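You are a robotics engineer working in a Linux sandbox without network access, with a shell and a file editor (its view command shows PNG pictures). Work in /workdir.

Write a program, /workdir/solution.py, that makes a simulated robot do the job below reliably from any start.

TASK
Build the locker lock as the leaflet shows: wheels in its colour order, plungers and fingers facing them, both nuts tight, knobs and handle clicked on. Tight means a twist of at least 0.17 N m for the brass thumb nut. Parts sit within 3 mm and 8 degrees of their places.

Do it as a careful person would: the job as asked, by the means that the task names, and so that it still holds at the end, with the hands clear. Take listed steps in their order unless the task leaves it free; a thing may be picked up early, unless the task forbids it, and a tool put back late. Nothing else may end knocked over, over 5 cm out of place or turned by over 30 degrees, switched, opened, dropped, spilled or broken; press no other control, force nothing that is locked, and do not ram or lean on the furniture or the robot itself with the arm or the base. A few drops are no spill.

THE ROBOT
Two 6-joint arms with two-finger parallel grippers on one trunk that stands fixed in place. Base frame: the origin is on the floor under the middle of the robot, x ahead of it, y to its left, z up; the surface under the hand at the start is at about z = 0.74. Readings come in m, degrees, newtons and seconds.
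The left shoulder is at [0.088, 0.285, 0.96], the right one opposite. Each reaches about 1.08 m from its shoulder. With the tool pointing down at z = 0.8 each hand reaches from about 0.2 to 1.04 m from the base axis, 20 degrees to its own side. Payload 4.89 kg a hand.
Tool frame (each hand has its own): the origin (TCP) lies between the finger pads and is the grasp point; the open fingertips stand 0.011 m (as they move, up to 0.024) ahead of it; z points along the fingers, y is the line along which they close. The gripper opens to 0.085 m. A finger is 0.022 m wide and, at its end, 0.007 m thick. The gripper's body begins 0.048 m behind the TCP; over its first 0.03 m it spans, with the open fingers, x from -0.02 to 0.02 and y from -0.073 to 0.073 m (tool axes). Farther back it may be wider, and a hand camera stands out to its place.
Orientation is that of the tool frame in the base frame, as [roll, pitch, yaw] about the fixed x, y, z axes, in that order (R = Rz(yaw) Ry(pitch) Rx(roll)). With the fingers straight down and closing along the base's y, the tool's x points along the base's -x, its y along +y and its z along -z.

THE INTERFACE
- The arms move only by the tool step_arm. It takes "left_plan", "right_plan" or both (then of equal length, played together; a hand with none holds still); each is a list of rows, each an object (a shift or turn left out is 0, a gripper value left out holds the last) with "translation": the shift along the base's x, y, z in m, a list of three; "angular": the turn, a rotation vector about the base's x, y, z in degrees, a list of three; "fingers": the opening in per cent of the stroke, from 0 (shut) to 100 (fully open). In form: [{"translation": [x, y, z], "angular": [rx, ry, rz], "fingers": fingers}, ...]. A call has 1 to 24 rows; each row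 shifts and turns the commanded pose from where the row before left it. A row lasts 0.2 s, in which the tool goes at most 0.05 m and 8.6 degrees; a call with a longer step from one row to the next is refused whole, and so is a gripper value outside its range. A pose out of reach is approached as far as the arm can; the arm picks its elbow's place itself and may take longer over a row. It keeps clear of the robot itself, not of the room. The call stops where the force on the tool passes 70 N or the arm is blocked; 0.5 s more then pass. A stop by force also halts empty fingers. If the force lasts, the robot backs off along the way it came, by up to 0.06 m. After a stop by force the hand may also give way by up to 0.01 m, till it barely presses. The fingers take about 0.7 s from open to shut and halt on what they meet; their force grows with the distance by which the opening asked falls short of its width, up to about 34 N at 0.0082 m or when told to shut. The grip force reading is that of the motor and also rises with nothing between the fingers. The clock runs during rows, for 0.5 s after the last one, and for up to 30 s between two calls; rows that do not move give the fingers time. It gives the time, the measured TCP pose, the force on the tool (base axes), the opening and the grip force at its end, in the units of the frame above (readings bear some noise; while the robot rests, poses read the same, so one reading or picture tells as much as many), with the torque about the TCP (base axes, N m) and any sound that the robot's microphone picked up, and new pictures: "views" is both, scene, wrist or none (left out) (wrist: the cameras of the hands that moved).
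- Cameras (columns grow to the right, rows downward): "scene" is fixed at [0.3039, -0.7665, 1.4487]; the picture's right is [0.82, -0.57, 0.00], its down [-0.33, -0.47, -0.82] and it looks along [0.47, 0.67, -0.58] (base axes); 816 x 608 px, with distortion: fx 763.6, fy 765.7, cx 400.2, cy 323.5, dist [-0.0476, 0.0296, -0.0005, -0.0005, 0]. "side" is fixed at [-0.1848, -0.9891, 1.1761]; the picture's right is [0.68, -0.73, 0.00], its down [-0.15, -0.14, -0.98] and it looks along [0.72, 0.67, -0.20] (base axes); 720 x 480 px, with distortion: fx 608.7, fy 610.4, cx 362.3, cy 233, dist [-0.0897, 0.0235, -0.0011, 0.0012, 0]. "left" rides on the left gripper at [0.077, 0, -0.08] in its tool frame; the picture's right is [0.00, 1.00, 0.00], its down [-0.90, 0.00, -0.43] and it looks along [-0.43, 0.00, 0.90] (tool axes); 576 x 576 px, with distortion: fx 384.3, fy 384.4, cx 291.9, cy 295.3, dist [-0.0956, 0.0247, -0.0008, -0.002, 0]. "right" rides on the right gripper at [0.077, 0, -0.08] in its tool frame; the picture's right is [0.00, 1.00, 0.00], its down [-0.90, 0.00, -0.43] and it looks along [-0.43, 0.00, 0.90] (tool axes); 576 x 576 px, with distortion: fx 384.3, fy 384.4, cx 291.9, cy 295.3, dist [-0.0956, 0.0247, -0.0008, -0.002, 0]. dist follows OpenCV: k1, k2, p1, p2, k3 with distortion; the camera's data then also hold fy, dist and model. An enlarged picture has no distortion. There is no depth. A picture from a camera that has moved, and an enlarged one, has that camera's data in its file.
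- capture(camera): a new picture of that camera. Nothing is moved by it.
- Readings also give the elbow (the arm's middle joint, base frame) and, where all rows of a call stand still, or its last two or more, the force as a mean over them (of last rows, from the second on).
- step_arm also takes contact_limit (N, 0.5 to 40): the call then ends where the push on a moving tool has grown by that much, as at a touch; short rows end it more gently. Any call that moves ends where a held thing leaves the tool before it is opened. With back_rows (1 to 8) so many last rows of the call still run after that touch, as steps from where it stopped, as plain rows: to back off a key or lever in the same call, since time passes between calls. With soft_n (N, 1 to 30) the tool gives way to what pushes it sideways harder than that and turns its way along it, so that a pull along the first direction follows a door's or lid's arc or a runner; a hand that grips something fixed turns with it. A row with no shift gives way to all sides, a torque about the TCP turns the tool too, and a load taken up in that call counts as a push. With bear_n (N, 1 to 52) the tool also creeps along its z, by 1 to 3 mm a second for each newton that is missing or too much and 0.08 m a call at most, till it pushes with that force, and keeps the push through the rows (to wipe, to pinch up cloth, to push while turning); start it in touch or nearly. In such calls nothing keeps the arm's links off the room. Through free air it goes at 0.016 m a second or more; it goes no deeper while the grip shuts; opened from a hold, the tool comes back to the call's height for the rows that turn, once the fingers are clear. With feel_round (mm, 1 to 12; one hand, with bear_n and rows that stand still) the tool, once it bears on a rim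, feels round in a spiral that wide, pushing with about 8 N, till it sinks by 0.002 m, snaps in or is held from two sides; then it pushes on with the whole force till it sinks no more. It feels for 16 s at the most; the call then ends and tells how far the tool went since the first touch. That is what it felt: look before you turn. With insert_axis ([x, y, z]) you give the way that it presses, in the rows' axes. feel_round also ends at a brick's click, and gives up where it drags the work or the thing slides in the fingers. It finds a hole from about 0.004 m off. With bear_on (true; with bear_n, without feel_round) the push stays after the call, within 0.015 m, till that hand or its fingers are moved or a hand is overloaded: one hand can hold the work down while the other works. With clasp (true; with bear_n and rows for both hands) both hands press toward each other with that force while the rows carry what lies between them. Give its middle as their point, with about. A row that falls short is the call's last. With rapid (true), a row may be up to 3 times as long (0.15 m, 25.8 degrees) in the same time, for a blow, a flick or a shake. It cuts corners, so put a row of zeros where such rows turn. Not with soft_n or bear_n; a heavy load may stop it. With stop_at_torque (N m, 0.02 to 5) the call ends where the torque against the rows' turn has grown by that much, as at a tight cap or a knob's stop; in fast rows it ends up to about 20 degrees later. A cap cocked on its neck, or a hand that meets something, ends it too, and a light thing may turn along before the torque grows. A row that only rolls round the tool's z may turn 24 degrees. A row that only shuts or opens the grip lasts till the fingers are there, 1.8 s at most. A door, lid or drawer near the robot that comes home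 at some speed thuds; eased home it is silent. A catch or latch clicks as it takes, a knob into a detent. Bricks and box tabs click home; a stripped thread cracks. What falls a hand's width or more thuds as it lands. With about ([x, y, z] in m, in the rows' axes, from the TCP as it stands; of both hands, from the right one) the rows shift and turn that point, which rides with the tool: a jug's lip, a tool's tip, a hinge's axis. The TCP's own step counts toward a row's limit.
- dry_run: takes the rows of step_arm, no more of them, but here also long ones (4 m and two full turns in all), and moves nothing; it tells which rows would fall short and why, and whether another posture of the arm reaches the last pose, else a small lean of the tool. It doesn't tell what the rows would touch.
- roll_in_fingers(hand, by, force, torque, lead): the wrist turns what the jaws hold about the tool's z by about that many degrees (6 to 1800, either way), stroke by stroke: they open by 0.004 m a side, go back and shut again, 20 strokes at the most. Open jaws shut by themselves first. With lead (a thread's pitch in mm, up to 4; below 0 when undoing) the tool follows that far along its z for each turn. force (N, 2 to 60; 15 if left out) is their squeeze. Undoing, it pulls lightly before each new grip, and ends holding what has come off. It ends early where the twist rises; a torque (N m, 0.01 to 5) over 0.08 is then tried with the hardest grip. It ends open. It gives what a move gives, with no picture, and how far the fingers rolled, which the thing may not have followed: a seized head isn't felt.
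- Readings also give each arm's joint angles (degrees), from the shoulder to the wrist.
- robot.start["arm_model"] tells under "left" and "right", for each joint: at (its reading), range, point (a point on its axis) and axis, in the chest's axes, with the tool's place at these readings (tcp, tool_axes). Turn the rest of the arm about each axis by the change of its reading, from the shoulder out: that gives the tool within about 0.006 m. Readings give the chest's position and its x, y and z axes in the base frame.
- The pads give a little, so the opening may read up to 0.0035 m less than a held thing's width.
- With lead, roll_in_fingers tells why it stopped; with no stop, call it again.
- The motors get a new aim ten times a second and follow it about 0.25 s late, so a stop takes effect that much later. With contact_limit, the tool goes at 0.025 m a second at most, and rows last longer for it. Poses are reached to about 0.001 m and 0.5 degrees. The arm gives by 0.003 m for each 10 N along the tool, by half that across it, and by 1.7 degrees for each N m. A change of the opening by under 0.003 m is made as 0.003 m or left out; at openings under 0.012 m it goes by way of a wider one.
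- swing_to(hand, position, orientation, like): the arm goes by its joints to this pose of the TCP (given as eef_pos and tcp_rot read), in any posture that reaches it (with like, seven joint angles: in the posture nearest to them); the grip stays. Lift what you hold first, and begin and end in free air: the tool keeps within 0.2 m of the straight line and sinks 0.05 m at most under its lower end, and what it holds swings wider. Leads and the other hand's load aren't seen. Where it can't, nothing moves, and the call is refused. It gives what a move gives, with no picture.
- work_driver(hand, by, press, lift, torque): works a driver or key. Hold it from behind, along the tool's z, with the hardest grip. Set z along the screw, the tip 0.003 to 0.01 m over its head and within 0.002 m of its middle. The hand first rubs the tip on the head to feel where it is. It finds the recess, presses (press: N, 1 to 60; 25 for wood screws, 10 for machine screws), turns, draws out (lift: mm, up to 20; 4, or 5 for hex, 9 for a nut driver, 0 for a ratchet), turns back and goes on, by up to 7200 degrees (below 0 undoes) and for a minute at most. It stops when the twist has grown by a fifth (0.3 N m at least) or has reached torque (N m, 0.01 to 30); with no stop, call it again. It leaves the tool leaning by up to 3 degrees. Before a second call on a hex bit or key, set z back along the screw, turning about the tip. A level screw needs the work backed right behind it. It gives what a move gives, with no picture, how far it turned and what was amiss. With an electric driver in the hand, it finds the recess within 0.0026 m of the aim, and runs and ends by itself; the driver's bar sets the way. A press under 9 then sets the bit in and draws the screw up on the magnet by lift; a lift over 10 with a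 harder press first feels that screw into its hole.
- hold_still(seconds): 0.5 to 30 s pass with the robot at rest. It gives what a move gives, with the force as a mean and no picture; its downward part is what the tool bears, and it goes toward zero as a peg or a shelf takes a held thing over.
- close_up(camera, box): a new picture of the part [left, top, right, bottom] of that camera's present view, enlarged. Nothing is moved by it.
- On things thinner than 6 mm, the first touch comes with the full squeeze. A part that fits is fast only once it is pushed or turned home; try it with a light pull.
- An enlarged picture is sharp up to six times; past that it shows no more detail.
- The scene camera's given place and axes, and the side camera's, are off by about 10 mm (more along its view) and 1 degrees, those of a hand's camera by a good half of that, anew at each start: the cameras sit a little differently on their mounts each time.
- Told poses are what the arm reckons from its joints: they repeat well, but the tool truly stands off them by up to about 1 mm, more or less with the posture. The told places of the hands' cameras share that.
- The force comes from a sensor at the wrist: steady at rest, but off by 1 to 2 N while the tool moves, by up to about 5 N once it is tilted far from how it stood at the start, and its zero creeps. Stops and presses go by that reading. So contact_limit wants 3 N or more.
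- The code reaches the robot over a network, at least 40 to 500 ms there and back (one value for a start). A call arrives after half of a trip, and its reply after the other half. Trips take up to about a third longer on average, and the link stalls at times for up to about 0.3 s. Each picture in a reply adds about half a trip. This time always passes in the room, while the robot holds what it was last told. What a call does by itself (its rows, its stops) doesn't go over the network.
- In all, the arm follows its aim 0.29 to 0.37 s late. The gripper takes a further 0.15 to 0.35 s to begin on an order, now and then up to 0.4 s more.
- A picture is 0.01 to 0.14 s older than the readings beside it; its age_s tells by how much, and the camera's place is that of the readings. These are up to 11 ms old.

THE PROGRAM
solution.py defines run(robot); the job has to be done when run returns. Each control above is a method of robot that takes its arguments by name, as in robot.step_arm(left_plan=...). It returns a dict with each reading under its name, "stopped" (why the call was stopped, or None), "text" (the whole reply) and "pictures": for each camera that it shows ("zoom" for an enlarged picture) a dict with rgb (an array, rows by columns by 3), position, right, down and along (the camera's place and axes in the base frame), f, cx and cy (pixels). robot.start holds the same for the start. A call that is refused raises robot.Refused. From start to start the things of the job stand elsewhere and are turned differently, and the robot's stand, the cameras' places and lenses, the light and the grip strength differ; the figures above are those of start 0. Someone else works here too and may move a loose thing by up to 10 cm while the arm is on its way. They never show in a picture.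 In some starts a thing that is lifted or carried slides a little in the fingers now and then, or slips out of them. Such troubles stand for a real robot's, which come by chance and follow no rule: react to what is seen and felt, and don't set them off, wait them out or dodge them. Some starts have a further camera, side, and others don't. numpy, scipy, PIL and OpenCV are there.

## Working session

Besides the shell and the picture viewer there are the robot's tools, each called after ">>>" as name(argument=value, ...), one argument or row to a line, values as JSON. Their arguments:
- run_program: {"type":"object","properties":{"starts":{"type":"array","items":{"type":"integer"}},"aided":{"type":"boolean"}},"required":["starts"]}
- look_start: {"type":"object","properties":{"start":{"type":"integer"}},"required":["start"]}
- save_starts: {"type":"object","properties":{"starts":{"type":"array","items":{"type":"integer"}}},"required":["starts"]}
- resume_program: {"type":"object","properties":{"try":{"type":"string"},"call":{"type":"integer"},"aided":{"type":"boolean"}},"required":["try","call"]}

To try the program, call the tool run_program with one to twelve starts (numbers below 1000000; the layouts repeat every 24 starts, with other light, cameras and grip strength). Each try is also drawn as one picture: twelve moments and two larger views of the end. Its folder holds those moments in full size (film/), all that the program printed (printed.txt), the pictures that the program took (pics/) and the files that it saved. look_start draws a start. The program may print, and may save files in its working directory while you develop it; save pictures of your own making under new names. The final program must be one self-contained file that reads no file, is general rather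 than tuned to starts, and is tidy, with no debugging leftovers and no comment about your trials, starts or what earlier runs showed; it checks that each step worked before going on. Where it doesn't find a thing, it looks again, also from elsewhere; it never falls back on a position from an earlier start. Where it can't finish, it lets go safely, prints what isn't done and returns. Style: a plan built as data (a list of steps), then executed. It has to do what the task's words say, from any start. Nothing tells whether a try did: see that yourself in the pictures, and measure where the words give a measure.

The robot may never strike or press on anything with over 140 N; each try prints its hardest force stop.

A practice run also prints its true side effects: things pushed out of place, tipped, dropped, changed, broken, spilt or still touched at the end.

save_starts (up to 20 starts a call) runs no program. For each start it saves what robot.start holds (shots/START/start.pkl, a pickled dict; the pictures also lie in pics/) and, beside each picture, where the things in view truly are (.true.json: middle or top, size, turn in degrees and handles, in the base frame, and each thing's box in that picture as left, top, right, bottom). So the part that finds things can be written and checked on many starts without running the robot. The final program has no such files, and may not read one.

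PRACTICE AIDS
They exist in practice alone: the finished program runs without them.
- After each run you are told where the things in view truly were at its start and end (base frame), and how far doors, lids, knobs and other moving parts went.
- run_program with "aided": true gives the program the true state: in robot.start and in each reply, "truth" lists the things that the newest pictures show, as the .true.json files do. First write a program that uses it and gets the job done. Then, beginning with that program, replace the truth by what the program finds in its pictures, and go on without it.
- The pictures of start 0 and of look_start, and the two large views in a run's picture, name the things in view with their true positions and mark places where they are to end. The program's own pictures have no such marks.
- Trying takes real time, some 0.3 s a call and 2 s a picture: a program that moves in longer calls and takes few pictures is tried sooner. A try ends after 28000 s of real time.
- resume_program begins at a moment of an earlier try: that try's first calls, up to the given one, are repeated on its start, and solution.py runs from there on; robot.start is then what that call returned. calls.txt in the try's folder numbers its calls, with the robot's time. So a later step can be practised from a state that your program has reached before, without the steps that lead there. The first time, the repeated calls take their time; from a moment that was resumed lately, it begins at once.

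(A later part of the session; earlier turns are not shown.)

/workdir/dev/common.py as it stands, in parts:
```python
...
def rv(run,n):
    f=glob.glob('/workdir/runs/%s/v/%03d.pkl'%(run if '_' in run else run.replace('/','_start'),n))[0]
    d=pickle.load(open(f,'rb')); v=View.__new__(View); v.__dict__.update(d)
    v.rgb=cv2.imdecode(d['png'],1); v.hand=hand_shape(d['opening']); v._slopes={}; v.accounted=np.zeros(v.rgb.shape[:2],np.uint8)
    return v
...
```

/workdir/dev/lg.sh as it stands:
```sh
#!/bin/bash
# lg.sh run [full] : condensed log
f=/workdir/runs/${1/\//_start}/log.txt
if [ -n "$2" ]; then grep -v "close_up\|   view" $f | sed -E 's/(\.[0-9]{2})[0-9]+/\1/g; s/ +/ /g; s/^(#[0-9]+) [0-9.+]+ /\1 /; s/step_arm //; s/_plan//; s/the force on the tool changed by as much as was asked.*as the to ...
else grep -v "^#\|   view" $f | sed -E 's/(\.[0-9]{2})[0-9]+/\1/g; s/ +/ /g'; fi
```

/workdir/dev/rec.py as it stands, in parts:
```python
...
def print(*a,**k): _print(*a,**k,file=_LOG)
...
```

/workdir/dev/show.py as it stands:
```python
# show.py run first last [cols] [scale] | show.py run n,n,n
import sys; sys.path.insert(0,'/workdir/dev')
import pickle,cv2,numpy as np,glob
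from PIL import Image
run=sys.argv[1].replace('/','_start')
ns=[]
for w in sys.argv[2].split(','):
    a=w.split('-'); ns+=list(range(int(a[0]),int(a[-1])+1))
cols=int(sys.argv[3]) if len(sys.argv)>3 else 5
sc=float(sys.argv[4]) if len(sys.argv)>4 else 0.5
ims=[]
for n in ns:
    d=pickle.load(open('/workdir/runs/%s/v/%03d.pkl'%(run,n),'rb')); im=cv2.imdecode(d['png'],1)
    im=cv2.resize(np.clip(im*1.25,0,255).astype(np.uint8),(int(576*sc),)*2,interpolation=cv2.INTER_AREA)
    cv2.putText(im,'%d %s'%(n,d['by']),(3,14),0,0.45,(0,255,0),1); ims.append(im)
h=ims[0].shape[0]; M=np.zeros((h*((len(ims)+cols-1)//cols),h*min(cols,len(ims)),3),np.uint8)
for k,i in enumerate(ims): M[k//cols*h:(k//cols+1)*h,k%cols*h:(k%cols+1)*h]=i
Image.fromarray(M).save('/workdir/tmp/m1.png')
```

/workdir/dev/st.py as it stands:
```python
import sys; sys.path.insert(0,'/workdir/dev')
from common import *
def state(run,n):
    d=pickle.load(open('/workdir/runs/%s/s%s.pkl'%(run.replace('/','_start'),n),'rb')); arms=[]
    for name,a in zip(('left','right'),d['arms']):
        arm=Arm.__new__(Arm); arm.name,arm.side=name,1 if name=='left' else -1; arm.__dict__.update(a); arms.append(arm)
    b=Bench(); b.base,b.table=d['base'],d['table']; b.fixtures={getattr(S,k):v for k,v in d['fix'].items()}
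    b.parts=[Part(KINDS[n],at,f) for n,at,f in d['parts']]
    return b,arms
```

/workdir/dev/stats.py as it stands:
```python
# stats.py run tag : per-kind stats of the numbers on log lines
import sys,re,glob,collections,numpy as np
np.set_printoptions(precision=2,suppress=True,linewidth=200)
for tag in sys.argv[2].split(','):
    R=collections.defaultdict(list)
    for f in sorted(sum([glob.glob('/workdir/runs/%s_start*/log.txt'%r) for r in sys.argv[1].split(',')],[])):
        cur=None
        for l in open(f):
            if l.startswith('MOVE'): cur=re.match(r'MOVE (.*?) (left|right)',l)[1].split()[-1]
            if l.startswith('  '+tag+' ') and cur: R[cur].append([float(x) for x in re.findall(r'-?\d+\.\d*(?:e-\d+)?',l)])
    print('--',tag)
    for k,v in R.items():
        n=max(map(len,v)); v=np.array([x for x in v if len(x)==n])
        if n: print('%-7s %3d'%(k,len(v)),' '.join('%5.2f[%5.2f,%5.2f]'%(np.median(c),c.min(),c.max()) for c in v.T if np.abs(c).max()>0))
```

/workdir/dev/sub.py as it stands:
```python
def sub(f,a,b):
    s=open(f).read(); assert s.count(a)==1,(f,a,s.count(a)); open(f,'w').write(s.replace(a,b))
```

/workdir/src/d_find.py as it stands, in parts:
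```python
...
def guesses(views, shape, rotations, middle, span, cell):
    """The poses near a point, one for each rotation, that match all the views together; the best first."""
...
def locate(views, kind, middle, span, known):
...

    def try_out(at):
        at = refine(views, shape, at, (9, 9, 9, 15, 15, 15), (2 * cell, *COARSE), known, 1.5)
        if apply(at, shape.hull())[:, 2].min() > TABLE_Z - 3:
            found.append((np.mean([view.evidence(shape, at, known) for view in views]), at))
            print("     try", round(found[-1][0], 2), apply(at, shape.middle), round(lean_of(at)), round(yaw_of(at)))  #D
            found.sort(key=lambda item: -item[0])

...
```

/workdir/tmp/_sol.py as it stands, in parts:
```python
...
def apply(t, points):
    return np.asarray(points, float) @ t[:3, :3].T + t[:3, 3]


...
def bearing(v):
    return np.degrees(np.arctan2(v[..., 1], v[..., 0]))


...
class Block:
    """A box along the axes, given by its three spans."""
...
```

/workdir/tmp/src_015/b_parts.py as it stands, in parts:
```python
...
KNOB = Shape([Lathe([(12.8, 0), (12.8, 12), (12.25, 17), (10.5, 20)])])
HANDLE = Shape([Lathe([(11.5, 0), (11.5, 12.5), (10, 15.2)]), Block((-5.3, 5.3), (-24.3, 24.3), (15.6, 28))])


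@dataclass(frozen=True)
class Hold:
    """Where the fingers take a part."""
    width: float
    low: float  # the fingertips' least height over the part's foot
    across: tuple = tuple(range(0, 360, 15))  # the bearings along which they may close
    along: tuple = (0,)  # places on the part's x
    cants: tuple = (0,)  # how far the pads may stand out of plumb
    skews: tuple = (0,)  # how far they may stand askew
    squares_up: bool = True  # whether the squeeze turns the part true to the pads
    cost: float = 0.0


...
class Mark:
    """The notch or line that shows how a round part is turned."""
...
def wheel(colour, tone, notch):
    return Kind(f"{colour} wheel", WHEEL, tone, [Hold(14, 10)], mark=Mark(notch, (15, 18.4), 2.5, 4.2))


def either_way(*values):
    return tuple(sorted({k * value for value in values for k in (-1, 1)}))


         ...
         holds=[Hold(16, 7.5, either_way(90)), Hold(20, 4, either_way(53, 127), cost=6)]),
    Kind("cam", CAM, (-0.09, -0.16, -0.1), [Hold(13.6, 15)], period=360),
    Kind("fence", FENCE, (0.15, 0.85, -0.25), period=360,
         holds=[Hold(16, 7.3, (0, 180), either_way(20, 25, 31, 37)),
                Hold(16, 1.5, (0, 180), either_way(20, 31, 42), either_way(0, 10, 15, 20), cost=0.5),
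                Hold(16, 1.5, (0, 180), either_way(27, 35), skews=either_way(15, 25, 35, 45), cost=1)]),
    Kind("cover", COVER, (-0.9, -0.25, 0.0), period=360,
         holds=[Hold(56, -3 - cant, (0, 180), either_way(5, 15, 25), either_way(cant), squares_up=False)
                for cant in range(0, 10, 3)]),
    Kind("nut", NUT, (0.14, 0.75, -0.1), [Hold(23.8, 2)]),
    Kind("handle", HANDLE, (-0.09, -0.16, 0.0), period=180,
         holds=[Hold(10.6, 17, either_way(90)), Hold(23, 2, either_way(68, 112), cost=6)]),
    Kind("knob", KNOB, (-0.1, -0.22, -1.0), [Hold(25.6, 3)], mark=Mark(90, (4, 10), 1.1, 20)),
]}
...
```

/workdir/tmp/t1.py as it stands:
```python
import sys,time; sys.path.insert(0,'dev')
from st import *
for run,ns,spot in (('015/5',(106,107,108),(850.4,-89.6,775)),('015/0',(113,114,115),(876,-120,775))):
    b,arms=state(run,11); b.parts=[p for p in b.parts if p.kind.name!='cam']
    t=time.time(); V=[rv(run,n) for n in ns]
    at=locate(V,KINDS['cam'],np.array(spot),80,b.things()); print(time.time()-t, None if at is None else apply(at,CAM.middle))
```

```bash
cd /workdir && export OMP_NUM_THREADS=1 && python3 dev/show.py 015/0 113-115 3 0.9; python3 - <<'E'
import sys; sys.path.insert(0,'dev')
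from st import *
v=rv('015/0',113)
print([t for t in v.truth if 'cam' in t['name']])
b,arms=state('015/0',11); print(b.base, apply(b.base,(92,0,22)))
E
```

```text
[{'name': 'steel latch cam', 'centre': [0.874, -0.063, 0.786], 'size': [0.026, 0.074, 0.039], 'yaw': -92.0, 'tilt': 3, 'foot_top_z': [0.765, 0.808]}]
[[ -0.     1.     0.   851.04]
 [ -1.    -0.     0.    29.35]
 [  0.     0.     1.   740.  ]
 [  0.     0.     0.     1.  ]] [851.04 -62.65 762.  ]
```

View /workdir/tmp/m1.png

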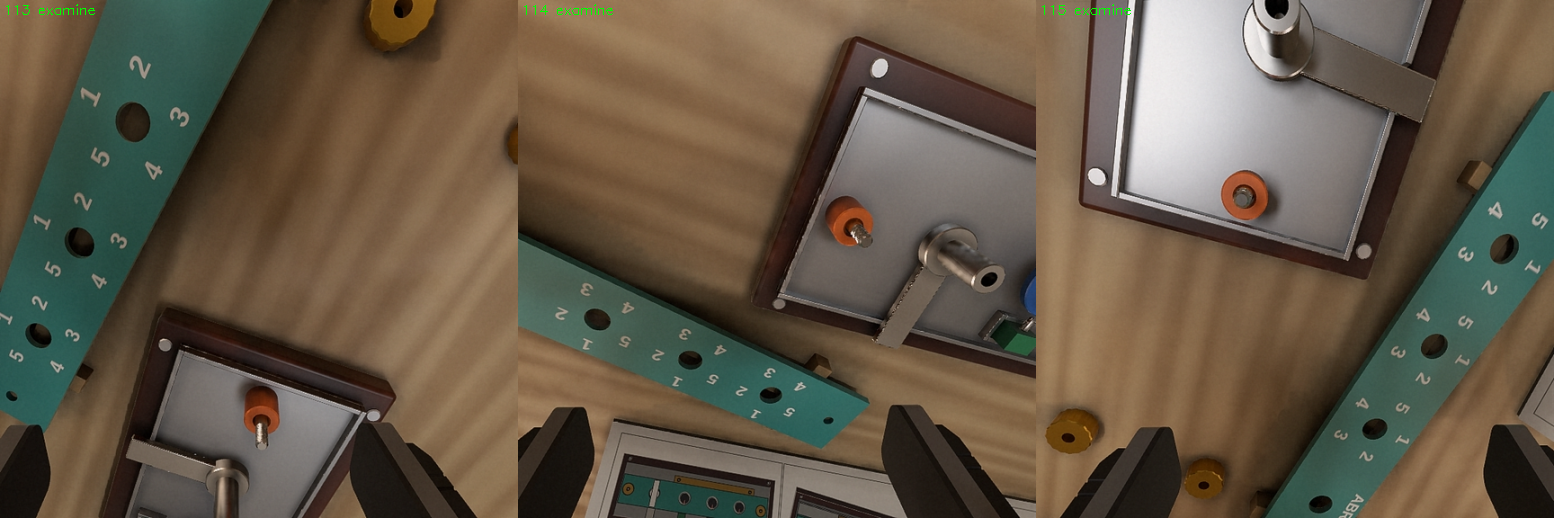

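```bash
cd /workdir && export OMP_NUM_THREADS=1 && cat dev/idx.py dev/held.py | head -60; python3 - <<'E'
import sys; sys.path.insert(0,'dev')
from common import *
rows={'knob':[], 'wheel':[], 'cam':[], 'nut':[], 'handle':[], 'spacer':[], 'collar':[]}
for f in sorted(glob.glob('runs/015_start*/v/*.pkl')):
    d=pickle.load(open(f,'rb'))
    if d['by']!='has_slid' or not d['truth']: continue
    t=min(d['truth'],key=lambda t:np.linalg.norm(np.array(t['centre'])*1000-d['tool'][:3,3]))
    for k in rows:
        if k in t['name'] and np.linalg.norm(np.array(t['centre'])*1000-d['tool'][:3,3])<50:
            rows[k].append(((bearing(d['tool'][:3,1])-t['yaw']),d['opening']))
for k,p in (('knob',36),('wheel',45),('cam',45),('nut',36),('handle',180)):
    print(k,sorted((round(a%p),round(o,1)) for a,o in rows[k]))
E
```

```text
import pickle,glob,os,numpy as np
def index(run):
    d='/workdir/runs/'+run.replace('/','_start'); f=d+'/idx.pkl'
    if not os.path.exists(f):
        out=[]
        for p in sorted(glob.glob(d+'/v/*.pkl')):
            v=pickle.load(open(p,'rb')); v.pop('png'); out.append(v)
        pickle.dump(out,open(f,'wb'))
    return pickle.load(open(f,'rb'))
import re
def steps(run):
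    step={};cur=''
    for l in open('/workdir/runs/%s/log.txt'%run.replace('/','_start')):
        if l.startswith('MOVE'): cur=re.match(r'MOVE (.*?) (left|right)',l)[1]
        m=re.match(r'   view (\d+)',l)
        if m: step[int(m[1])]=cur
    return step
# collects take/has_slid views per kind with level-fitted grip
import sys; sys.path.insert(0,'/workdir/dev')
from common import *
from idx import index,steps
def held(runs,kind):
    out=[]
    for run in runs:
        st=steps(run); g=None
        for d in index(run):
            if st[d['number']]!=kind: continue
            K=KINDS[kind]
            if d['by']=='confirm':
                g=None; c=d
            if d['by']=='take':
                v0=rv(run,c['number']); v=rv(run,d['number'])
                p=v.tool[:3,3]+v.tool[:3,2]*15
                ctr=v0.on_level((288,288),750)
                r=likely_poses(v0,K,(ctr[0],ctr[1],754 if kind=='cover' else 740),14)
                if r[0][0]<0.6: continue
                at=refine([v],K.shape,r[0][1],(2,2,0,0,0,3 if K.period else 0),COARSE[2:]); g=inverse(v.tool)@at
                out+=[(run,v0,r[0][1]),(run,v,at)]
            if d['by']=='has_slid' and g is not None:
                v=rv(run,d['number']); out.append((run,v,v.tool@g)); g=None
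    return out
knob [(6, 25.6), (9, 25.6), (10, 25.5), (13, 25.2), (15, 25.2), (17, 25.2), (26, 25.6), (27, 25.5), (30, 25.5), (30, 25.5), (30, 25.6), (33, 26.0), (35, 26.0), (36, 26.0)]
wheel [(0, 14.0), (1, 14.0), (1, 14.0), (1, 14.1), (14, 13.6), (14, 13.7), (15, 13.6), (15, 13.7), (15, 13.7), (15, 13.7), (16, 13.6), (16, 13.7), (17, 13.1), (17, 13.2), (19, 13.2), (20, 13.3), (26, 13.2), (28, 13.2), (28, 13.3), (28, 13.3), (29, 13.2), (29, 13.3), (29, 13.7), (29, 13.7), (30, 13.6), (30, 13.7), (30, 13.7), (30, 13.7), (31, 13.7), (43, 14.1), (44, 14.1), (45, 14.0), (45, 14.1)]
cam [(0, 14.1), (1, 14.0), (1, 14.0), (2, 14.1), (3, 14.1), (4, 14.1), (4, 14.1), (9, 13.7), (15, 13.6), (15, 13.7), (19, 13.3), (19, 13.3), (20, 13.1), (20, 13.1), (20, 13.2), (20, 13.2), (20, 13.3), (21, 12.8), (21, 12.8), (21, 12.8), (21, 12.8), (21, 12.8), (21, 12.8), (21, 12.9), (21, 12.9), (21, 12.9), (21, 12.9), (21, 13.1), (21, 13.1), (21, 13.2), (21, 13.3), (22, 12.8), (22, 12.8), (23, 12.7), (23, 12.7), (23, 12.8), (23, 12.9), (23, 12.9), (23, 12.9), (24, 12.8), (24, 12.8), (24, 12.8), (24, 12.8), (24, 12.9), (24, 12.9), (24, 12.9), (24, 12.9), (24, 12.9), (24, 12.9), (24, 12.9), (24, 12.9), (24, 12.9), (24, 13.1), (24, 13.1), (24, 13.1), (24, 13.1), (24, 13.1), (24, 13.1), (24, 13.1), (24, 13.2), (24, 13.2), (24, 13.2), (25, 13.1), (25, 13.1), (25, 13.1), (25, 13.1), (25, 13.1), (25, 13.1), (25, 13.1), (25, 13.1), (25, 13.1), (25, 13.2), (25, 13.2), (25, 13.2), (26, 13.1), (26, 13.1), (26, 13.1), (26, 13.1), (26, 13.1), (26, 13.2), (30, 13.6), (30, 13.6), (30, 13.6), (45, 14.0)]
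nut []
handle []
```

```bash
cd /workdir && for s in 1 2 4 6 7 10 11; do echo "== $s"; dev/lg.sh 015/$s | awk '/^MOVE/{p=($2=="knob"||$2=="handle")} p' | grep -E "MOVE|lowered|felt|pressed|SETB" | sed -E 's/lowered/L/; s/(\.[0-9])[0-9]+/\1/g; s/\[ +/[/g' | awk '{printf "%s;", $0} /pressed/{print ""}' | cut -c1-420; done
```

```text
== 1
MOVE handle right 0.0 click 0.0 20.6; L [-0.1 0.5 1.0 0.0 -0. 0.2 ] [0.9 0.8 2. ]; pressed snap -0.3 [0.1 0.9 4.1];
MOVE knob left 0.0 click 0.0 35.6; L [-0.0 -0.0 1.4 -0.2 -0.0 0.1 ] [0.8 0.2 1.7]; pressed snap -0.8 [0.6 0.2 2.3];
MOVE knob right 0.7 click 6.0 35.6; L [0.4 0.7 9.8 0.0 0.0 0.1] [0.4 0.6 0.8]; L [-0.0 -0.0 1.1 -0.0 0.0 -0.3] [2.5 2.9 2.1]; pressed snap 0.0 [3.2 2.8 1. ];
MOVE knob right 0.0 click 0.0 35.6;SETBACK the right arm was stopped on its way: stopped in row 9 (right hand): the held thing left the tool; the commanded pose is now the measured one;MOVE knob right 0.0 click 0.0 35.6; L [0.4 0.0 10.8 -0.1 -0.1 0.0] [0.3 0.1 2.2]; L [0.2 -0.0 10.7 0.2 -0.0 0.0] [0.7 0.7 2.7]; L [0.5 0.3 10.7 0.2 -0.0 0.1] [0.2 0.3 2.4]; felt [-0.0 1.9 1.0 -0.3 -0.0 0.1]; L [0.0 -0.0 0.9 -0.2 -0.0 0
== 2
MOVE handle right 0.0 click 0.0 20.6; L [0.0 0.1 0.5 0.0 -0.1 -0.1] [-0.5 0.1 1.1]; pressed snap -0.6 [-0.5 0.4 2.4];
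MOVE knob left 0.0 click 0.0 35.6; L [0.0 -0.2 9.6 -0. 0.1 -0.0] [0.5 -0.1 -0.4]; L [0.2 0.6 1.4 -0.0 0.1 -0.0] [0.7 -0.7 1.9]; pressed snap -0.1 [0.5 -0.7 3.9];
MOVE knob left 0.0 click 0.0 35.6; L [0.6 -0.3 9.9 -0.1 -0.0 0.0] [0.3 0.3 1.1]; L [-0.2 0.1 1.0 0.3 0.0 0.0] [0.6 -0.3 2.1]; pressed snap -0.2 [-0.2 0.1 3.4];
MOVE knob right 0.0 click 0.0 35.6; L [0.7 0.4 11.0 -0.2 0.2 0.2] [-1.1 0.3 2.6]; L [0.2 0.2 11.0 0.2 -0.2 0.2] [-0.5 0.7 2.6]; L [0.3 0.1 10.9 0.1 -0.2 -0.2] [-0.8 0.5 2.6]; felt [-0.9 0.2 1.1 -0.0 -0.2 -0.2]; L [0.1 -0. 0.9 -0.0 -0.2 -0.3] [-0.4 -0.3 4. ]; pressed snap -1.0 [-0.9 -0.5 4.5];
== 4
MOVE handle right 0.0 click 0.0 20.6; L [0.2 -0.4 1.3 -0.0 0.3 0.0] [-0.7 -0.5 2.2]; pressed snap -1.5 [-1.5 -0.6 3.2];
MOVE knob right 3.1 click 11.9 35.6; L [0.1 -0.0 11.0 -0.2 0.0 -0.2] [-1.1 -0.1 1.8]; L [0.2 -0.1 10.9 -0.1 -0.1 -0.0] [-1.3 -0.3 1.8]; L [0.1 0.0 1.4 0.2 0.1 -0. ] [0.1 -0.6 2.9]; pressed snap -3.6 [-0.2 0.1 4.1];
MOVE knob right 0.6 click 6.0 35.6; L [0.5 -0.6 10.2 -0.1 0.1 0.0] [-0.7 -0.4 1.2]; L [0.3 -0.2 10.0 -0.2 -0.0 -0.0] [-0.6 -0.5 1.1]; L [0.6 -0.2 1.3 0.5 -0.1 -0.0] [-0.6 -0.3 2.5]; pressed snap -3.0 [-0.2 0. 3.9];
MOVE knob right 0.1 click 8.5e-07 35.6; L [-0.0 0.5 10.8 0.1 0.1 -0.2] [-0.8 -0.2 1.9]; L [0.0 0.3 10.7 0.0 -0.0 0.0] [-0.9 -0.2 2.5]; L [0.3 0.0 10.4 -0.0 -0.0 0.0] [-0.5 -0.4 0.4]; felt [-0.2 -2.4 1.3 0.7 0.0 0.1]; L [-0.1 0.1 1.3 -0.1 -0.0 0.2] [-0.4 0.7 3.2]; pressed snap -2.1 [-1.1 0.2 4.2];
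== 6
MOVE handle right 0.0 click 0.0 20.6; L [-0.6 -0.0 10.7 0.0 -0.0 0.2] [0.9 -0.1 2.5]; L [-0.7 0.0 10.7 0.0 -0.0 0.2] [1.7 -0.6 1.9]; L [0.6 -0.5 0.7 -0.2 -0.0 -0.2] [0.9 -1.7 3.2]; pressed snap -0.9 [-0.6 -1.5 4.1];
MOVE knob left 0.0 click 0.0 35.6; L [0.9 0.0 10.5 -0.0 0.0 -0.0] [-1.2 1. 1.1]; L [0.1 -0.1 1.2 -0.0 -0.0 -0.0] [-1.6 1.1 2.5]; pressed snap -3.7 [-1.3 1. 3.5];
MOVE knob left 0.1 click 0.0 35.6; L [0.5 -0.1 10.7 0.1 0.1 -0.1] [-0.9 0.8 0.8]; L [0.0 -0.4 10.5 -0.2 -0.2 0.1] [-1.1 0.8 1.3]; L [0.7 -0.4 10.0 -0.3 -0.0 0.1] [-0.7 1. 1.2]; felt [-0.1 -1.6 0.7 0.9 -0.2 0.1]; L [0.0 -0.2 0.7 -0.2 -0.2 0.1] [-1.1 1.2 1.8]; pressed snap -4.0 [-1.8 1.4 3.4];
MOVE knob right 0.0 click 0.0 35.6; L [0.3 -0.2 10.4 -0.2 0.0 -0.3] [1.3 0.1 1.1]; L [0.2 -0.4 9.7 -0.0 -0.1 0.0] [0.6 0. 0.6]; L [0.0 -0.3 1.3 0.1 0.2 -0.0] [2.4 -2.6 1.3]; pressed snap -3.3 [1.6 -1.7 3.8];
== 7
MOVE handle right 0.0 click 0.0 20.6;SETBACK the right arm was stopped on its way: stopped in row 17 (right hand): the held thing left the tool; the commanded pose is now the measured one;MOVE handle right 0.7 click 0.0 20.6; L [0.1 -0.6 1.3 0.0 -0.0 -0.0] [-0.3 -0.5 3.6]; pressed snap -0.2 [0.1 -0.3 4.4];
MOVE knob left 0.0 click 0.0 35.6; L [-0.1 0.2 1.0 0.1 -0.0 -0.1] [-0.3 -0.2 3.3]; pressed snap -4.2 [-0.3 -0.6 4.8];
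MOVE knob right 0.1 click 0.0 35.6; L [0.2 -0.2 9.8 0.1 -0.1 -0.1] [-1.1 -0.3 1.8]; L [0.2 0.0 1.1 -0.3 0.0 0.3] [0.2 -0.8 3.8]; pressed snap -3.0 [-0.4 -0.3 4.2];
MOVE knob right 6.7e-09 click 8.5e-07 35.6; L [0.2 0.0 1.1 -0.1 -0.1 -0.1] [0.2 -0.1 3.8]; pressed snap -3.3 [0.9 0. 5.1];
== 10
MOVE handle right 0.0 click 0.0 20.6; L [0.2 -0.0 0.5 -0.1 -0.0 -0.1] [-0.3 0. 0.3]; pressed snap -0.5 [-0.6 -0.1 3.8];
MOVE knob left 0.0 click 0.0 35.6; L [-0.0 -0.6 0.9 -0.0 0.0 0.1] [-1.2 0.4 2.3]; pressed snap -0.8 [-2. 0.4 4. ];
MOVE knob right 1.2 click 6.0 35.6; L [0.0 0.8 9.7 0.0 -0.1 -0.0] [0.4 0.1 0.3]; L [0.1 -0.2 1.3 0.1 -0.1 -0.0] [0. -0.2 2.4]; pressed snap -0.3 [-0.2 -0.3 4. ];
MOVE knob right 0.0 click 0.0 35.6; L [0.1 0.4 10.9 -0.0 0.1 0.3] [-0.4 -0.6 1.6]; L [0.0 0.1 10.4 0.1 0.0 0.4] [-0.1 0.2 0.3]; L [0.2 0.6 9.2 -0. -0.1 -0.0] [0. 0.2 0.4]; L [-0.1 -0.3 1.1 0.0 -0.1 -0.0] [-0.4 1.3 1.5]; pressed snap -0.4 [-0.4 2.4 3.2];
== 11
MOVE handle right 1.1 click 0.0 20.6; L [-0.1 -0.1 1.0 -0.0 -0.0 0.2] [0. 0.7 1.6]; pressed snap -0.8 [-0.9 0.6 0.6];
MOVE knob left 0.0 click 0.0 35.6; L [0.1 -0.1 1.0 -0.0 -0.0 0.1] [-0.3 0. 2. ]; pressed snap -5.5 [0.2 0. 4.5];
MOVE knob left 1.4 click 11.9 35.6; L [0.2 -0.0 1.3 -0.2 -0.2 -0.1] [0. -0.2 2.4]; pressed snap -5.0 [-0.5 0. 3.5];
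MOVE knob right 2.0 click 11.9 35.6; L [0.2 1.0 9.7 0.0 0.1 0.3] [0.5 1.1 -0.7]; L [0.6 -0.2 1.5 -0.2 -0.3 -0.1] [0.3 1.2 2.4]; pressed snap -4.6 [0.2 1.1 2.6];
```

```bash
cd /workdir && python3 - <<'E'
import re,glob,collections
st=collections.defaultdict(list)
for f in sorted(glob.glob('runs/015_start*/log.txt')):
    cur=None
    for l in open(f):
        if l.startswith('MOVE'):
            m=re.match(r'MOVE (.*?) (left|right) \S+ (\S+)',l); cur=[]; st[m[1].split()[-1]+('' if m[3]!='None' else '-table')].append(cur)
        m=re.match(r'  lowered \[(.*?)\]',l)
        if m: cur.append('%.0f'%float(m[1].split()[2]))
        if l.startswith('  felt'): cur.append('F')
for k,v in st.items(): print(k,len(v),[','.join(c) for c in v if len(c)>1])
E
```

```text
spacer 21 ['36,37,36,F,0', '36,36,36,F,-0']
collar 30 ['2,2,2,F,0']
wheel 33 []
wheel-table 3 []
spring 32 ['2,2,2,F,-2', '3,3,3,F,-1', '3,3,3,F,-2']
cam 22 ['2,2,2,F,2,2,2,2,F,2,6,6,6,F,5,1', '6,6,5,F,5,2,2,2,F,2,2,2,2,F,2,2,2,2,2,2,2,2,2,2,2,2,2', '5,5,4,F,3,5,4,4,F,3,3,3,3,F,2,-1', '2,2,2,F,2,2,2,2,F,2,2,2,2,F,2,8,8,5,5,1', '5,5,4,F,3,-1', '8,3,2,2,F,2,2,2,2,F,2,2,2,2,F,2,2,2,2,2,2,2,2,2,2,2,2,2', '2,2,2,F,2,2,2,2,F,2,1', '2,2,2,F,2,6,6,6,F,2,6,6,6,F,5,2,2,2,2,2,2,2,2,2,2,2,2', '4,4,4,F,3,32,31,4,4,F,3,4,4,4,F,3,4,4,4,4,2,2,2,2,2,2,2,2', '15,2,2,2,F,2,2,2,2,F,2,2,2,2,F,2,2,2,2,2,2,2,2,2,2,2,2,2', '3,3,3,F,3,2,2,2,F,3,7,7,7,F,2,2,2,2,2,2,2,2,2,2,2,2,2', '4,4,4,F,3,2,2,2,F,2,3,3,3,F,3,3,3,3,3,3,3,3,3,3,3,3,3']
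spring-table 6 []
fence 9 ['3,0']
cover 7 ['16,12,10,6']
nut 16 []
handle 8 ['11,11,1']
knob 22 ['10,1', '11,11,11,F,1', '10,1', '11,10,9,1', '10,2', '10,1', '10,1', '11,11,11,F,1', '11,11,1', '10,10,1', '11,11,10,F,1', '11,1', '11,11,10,F,1', '10,10,1', '10,1']
fence-table 4 []
nut-table 5 []
spacer-table 1 []
collar-table 1 []
```

```bash
cd /workdir && cat dev/yawtrace.py; python3 dev/yawtrace.py 015 1,2,4,6,7 | cut -c1-600
```

```text
import sys; sys.path.insert(0,'/workdir/dev')
import numpy as np,re
from idx import index
run=sys.argv[1]
for s in sys.argv[2].split(','):
    step={};cur=''
    for l in open('/workdir/runs/%s_start%s/log.txt'%(run,s)):
        if l.startswith('MOVE'): cur=l.split()[1]
        m=re.match(r'   view (\d+)',l)
        if m: step[int(m[1])]=cur
    last={};out={}
    for v in index(run+'/'+s):
        for t in v['truth'] or []:
            c=t['centre']
            if ('wheel' in t['name'] and abs(c[2]-.786)<.0015 or 'knob' in t['name'] and abs(c[2]-.80)<.003 or 'cam' in t['name'] and abs(c[2]-.782)<.0015) and .84<c[0]<.88:
                k=t['name'][:3]+('%.2f'%(c[1]+.003) if 'knob' in t['name'] else '')
                if k not in last or abs(t['yaw']-last[k])>1.5:
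                    out.setdefault(k,[]).append('%s/%s%d:%d'%(step[v['number']],v['by'][:2],v['number'],t['yaw']+90)); last[k]=t['yaw']
    print('==',s)
    for k in out: print('  ',k,*out[k])
== 1
   red red/in71:-2
   yel yellow/in76:0
   blu blue/in81:4
   ste cam/ha118:228 cam/in142:0
   bla0.13 knob/co171:-1
== 2
   red red/in80:-1
   yel yellow/in85:0
   blu blue/in94:-4
   ste cam/in118:0
   bla0.13 knob/co154:2
   bla0.07 knob/co157:-2
== 4
   red red/in70:0
   yel yellow/in75:2
   blu blue/in80:3
   ste cam/in101:0
   bla0.13 knob/co146:0
== 6
   red red/in73:0 knob/co159:-4
   yel yellow/in78:-3 knob/co162:10
   blu blue/in83:3
   ste cam/in127:0
   bla0.07 knob/co162:2
== 7
   red red/in73:2 knob/co174:-3
   yel yellow/in85:0 knob/co177:-2
   blu blue/in94:0
   ste cam/in124:1
   bla0.08 knob/co174:-9
```

```bash
cd /workdir && export OMP_NUM_THREADS=1 && python3 - <<'E'
import sys; sys.path.insert(0,'dev')
from sub import sub
f='src/b_parts.py'
sub(f,"Block((-5.3, 5.3), (-24.3, 24.3), (15.6, 28))","Block((-5.7, 5.7), (-24.3, 24.3), (15.6, 28))")
sub(f,'''@dataclass(frozen=True)
class Hold:''','''def every(step, first=0.0):
    return tuple(np.arange(first, 360, step))


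def either_way(*values):
    return tuple(sorted({k * value for value in values for k in (-1, 1)}))


@dataclass(frozen=True)
class Hold:''')
sub(f,"across: tuple = tuple(range(0, 360, 15))  # the bearings along which they may close","bearings: tuple = every(15)  # along which the pads may lie; hubs and knobs are taken by their flats")
sub(f,"squares_up: bool = True  # whether the squeeze turns the part true to the pads","squares_up: bool = True  # whether the squeeze tilts the part true to canted pads")
sub(f,'''[Hold(14, 10)], mark=Mark(notch, (15, 18.4), 2.5, 4.2))


def either_way(*values):
    return tuple(sorted({k * value for value in values for k in (-1, 1)}))
''','''[Hold(13, 10, every(45, 22.5))], mark=Mark(notch, (15, 18.4), 2.5, 4.2))
''')
sub(f,"[Hold(13.6, 15)]","[Hold(13, 15, every(45, 22.5))]")
sub(f,"either_way(20, 25, 31, 37)),","either_way(16, 20, 25, 31, 37)),")
sub(f,"either_way(20, 31, 42), either_way(0, 10, 15, 20)","either_way(16, 22, 31, 42), either_way(0, 10, 15, 20)")
sub(f,"either_way(27, 35), skews","either_way(21, 27, 35), skews")
sub(f,'''         holds=[Hold(56, -3 - cant, (0, 180), either_way(5, 15, 25), either_way(cant), squares_up=False)
                for cant in range(0, 10, 3)]),''','''         holds=[Hold(56, low, (0, 180), either_way(5, 15, 25), either_way(cant), either_way(0, 6, 13), False, cost)
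                for low, cant, cost in ((-3, 0, 0), (-6, 3, 0), (-9, 6, 0), (-12, 9, 0), (-12.5, 11, 1), (1.2, 0, 5))]),''')
sub(f,"Hold(10.6, 17, either_way(90))","Hold(12, 17, either_way(90))")
sub(f,"[Hold(25.6, 3)]","[Hold(25, 4.5, every(36))]")
f='src/d_find.py'
sub(f,'''    def try_out(at):
''','''    def try_out(at):
        at = guesses(views, shape, [at[:3, :3]], apply(at, shape.middle), 20, cell)[0]
''')
E
timeout 500 python3 tmp/t1.py | tail -22; python3 dev/stats.py 015 base | tail -8; cat dev/p1.py
```

```text
     try 0.67 [ 854.1  -109.36  767.06] 100 -108
     try 0.79 [ 854.11 -107.7   770.32] 104 -96
     try 0.37 [857.85 -73.06 780.04] 72 -75
     try 0.59 [ 855.42 -108.26  771.94] 106 -80
     try 0.52 [ 855.67 -107.97  759.28] 112 -120
     try 0.23 [800.1  -82.57 770.4 ] 92 -9
     try 0.56 [ 853.97 -107.6   772.48] 86 -85
     try 0.26 [797.06 -74.24 753.82] 99 9
     try 0.2 [828.4  -70.09 785.03] 79 92
     try 0.39 [861.15 -73.6  779.09] 74 -84
     try 0.29 [ 824.17 -103.36  775.85] 106 72
22.224034070968628 [ 854.11 -107.7   770.31]
     try 0.18 [ 905.11 -171.31  826.08] 4 -6
     try 0.23 [ 944.81 -164.58  770.56] 11 167
     try 0.3 [872.32 -68.72 778.06] 5 -101
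     try 0.56 [873.62 -65.74 784.1 ] 11 -92
     try 0.19 [842.03 -73.07 812.92] 7 90
     try 0.27 [ 935.77 -194.01  760.04] 92 156
     try 0.25 [ 935.29 -203.3   753.49] 89 160
     try 0.25 [ 936.75 -202.35  764.95] 88 5
     try 0.19 [842.03 -73.07 812.92] 7 90
22.600295066833496 [873.62 -65.74 784.1 ]
-- base
spacer   20  0.13[-0.70, 0.68]  0.17[-0.66, 0.81]  0.82[ 0.76, 0.88]
collar   30 -0.03[-0.67, 0.43] -0.04[-0.71, 0.92]  0.86[ 0.78, 0.93]
wheel    30  0.03[-0.84, 0.70] -0.08[-0.81, 0.56]  0.87[ 0.81, 0.93]
spring   30  0.06[-0.34, 0.84]  0.00[-0.43, 0.46]  0.87[ 0.82, 0.92]
cam      42  0.04[-1.19, 0.94]  0.01[-1.08, 0.51]  0.85[ 0.81, 0.88]
fence     8 -0.04[-0.41, 0.34]  0.21[-0.53, 0.87]  0.86[ 0.80, 0.88]
from common import *
import time,types
BASEY={11:130,3:130,13:-21,12:90,7:-10,8:10,21:-30,22:-35}
def world(s):
    rob=types.SimpleNamespace(start=pickle.load(open('/workdir/shots/%d/start.pkl'%s,'rb')))
    arms=[Arm(rob,'left'),Arm(rob,'right')]
    b=Bench(); b.base=flat(850,BASEY.get(s,30),740,-90); b.fixtures={BASE:b.base,LEAFLET_STAND:b.base@flat(0,235,0)}
    arms[0].wall=b.base@flat(-612,0,0,90)
    for T in truth(s):
        k=[k for k in KINDS.values() if all(w in T['name'] for w in k.name.split())][0]
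        c=np.array(T['centre'])*1000
        b.parts.append(Part(k,flat(c[0],c[1],T['foot_top_z'][0]*1000,T['yaw'])@pose(-k.shape.middle*(1,1,0))))
        if k.name=='cover': b.fixtures[STICKS]=b.parts[-1].at
    return b,arms
def desc(m):
    g=m.grasp.come; sk=yaw_of(g@inverse(m.grasp.held)); cant=np.degrees(np.arcsin(g[2,1])); 
    return '%s%.0f%s'%(m.arm.name[0],180-lean_of(g),'c%.0f@%.0f'%(abs(cant),g[0,3]) if abs(cant)>1 else 's%.0f'%sk if abs(sk)>1 else '')
if __name__=='__main__':
  for s in map(int,sys.argv[1:]):
    b,arms=world(s); t=time.time(); line=[]
    for st in build_plan(['red','yellow','blue']):
        k=KINDS[st.kind]
        if not b.loose(k): continue
        p=b.loose(k)[0]; goal=Place(b.base@pose(st.seat),st.depth,st.lean,st.fall,st.proud,st.finish); d=[]
        for n in range(3):
            m=Planner(b,arms,p).next_move(goal)
            if m is None: d.append('FAIL%s'%p.at[:2,3]); break
            d.append(desc(m)); p.at=m.place.at
            if m.place.finish: break
        p.at=goal.at;p.fitted=True
        if len(d)>1 or len(d[0])>3 or k.name in ('cover','fence'): line.append(k.name.split()[-1][:3]+':'+'>'.join(d))
    print(s,' '.join(line),'%.0fs'%(time.time()-t),flush=True)
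```

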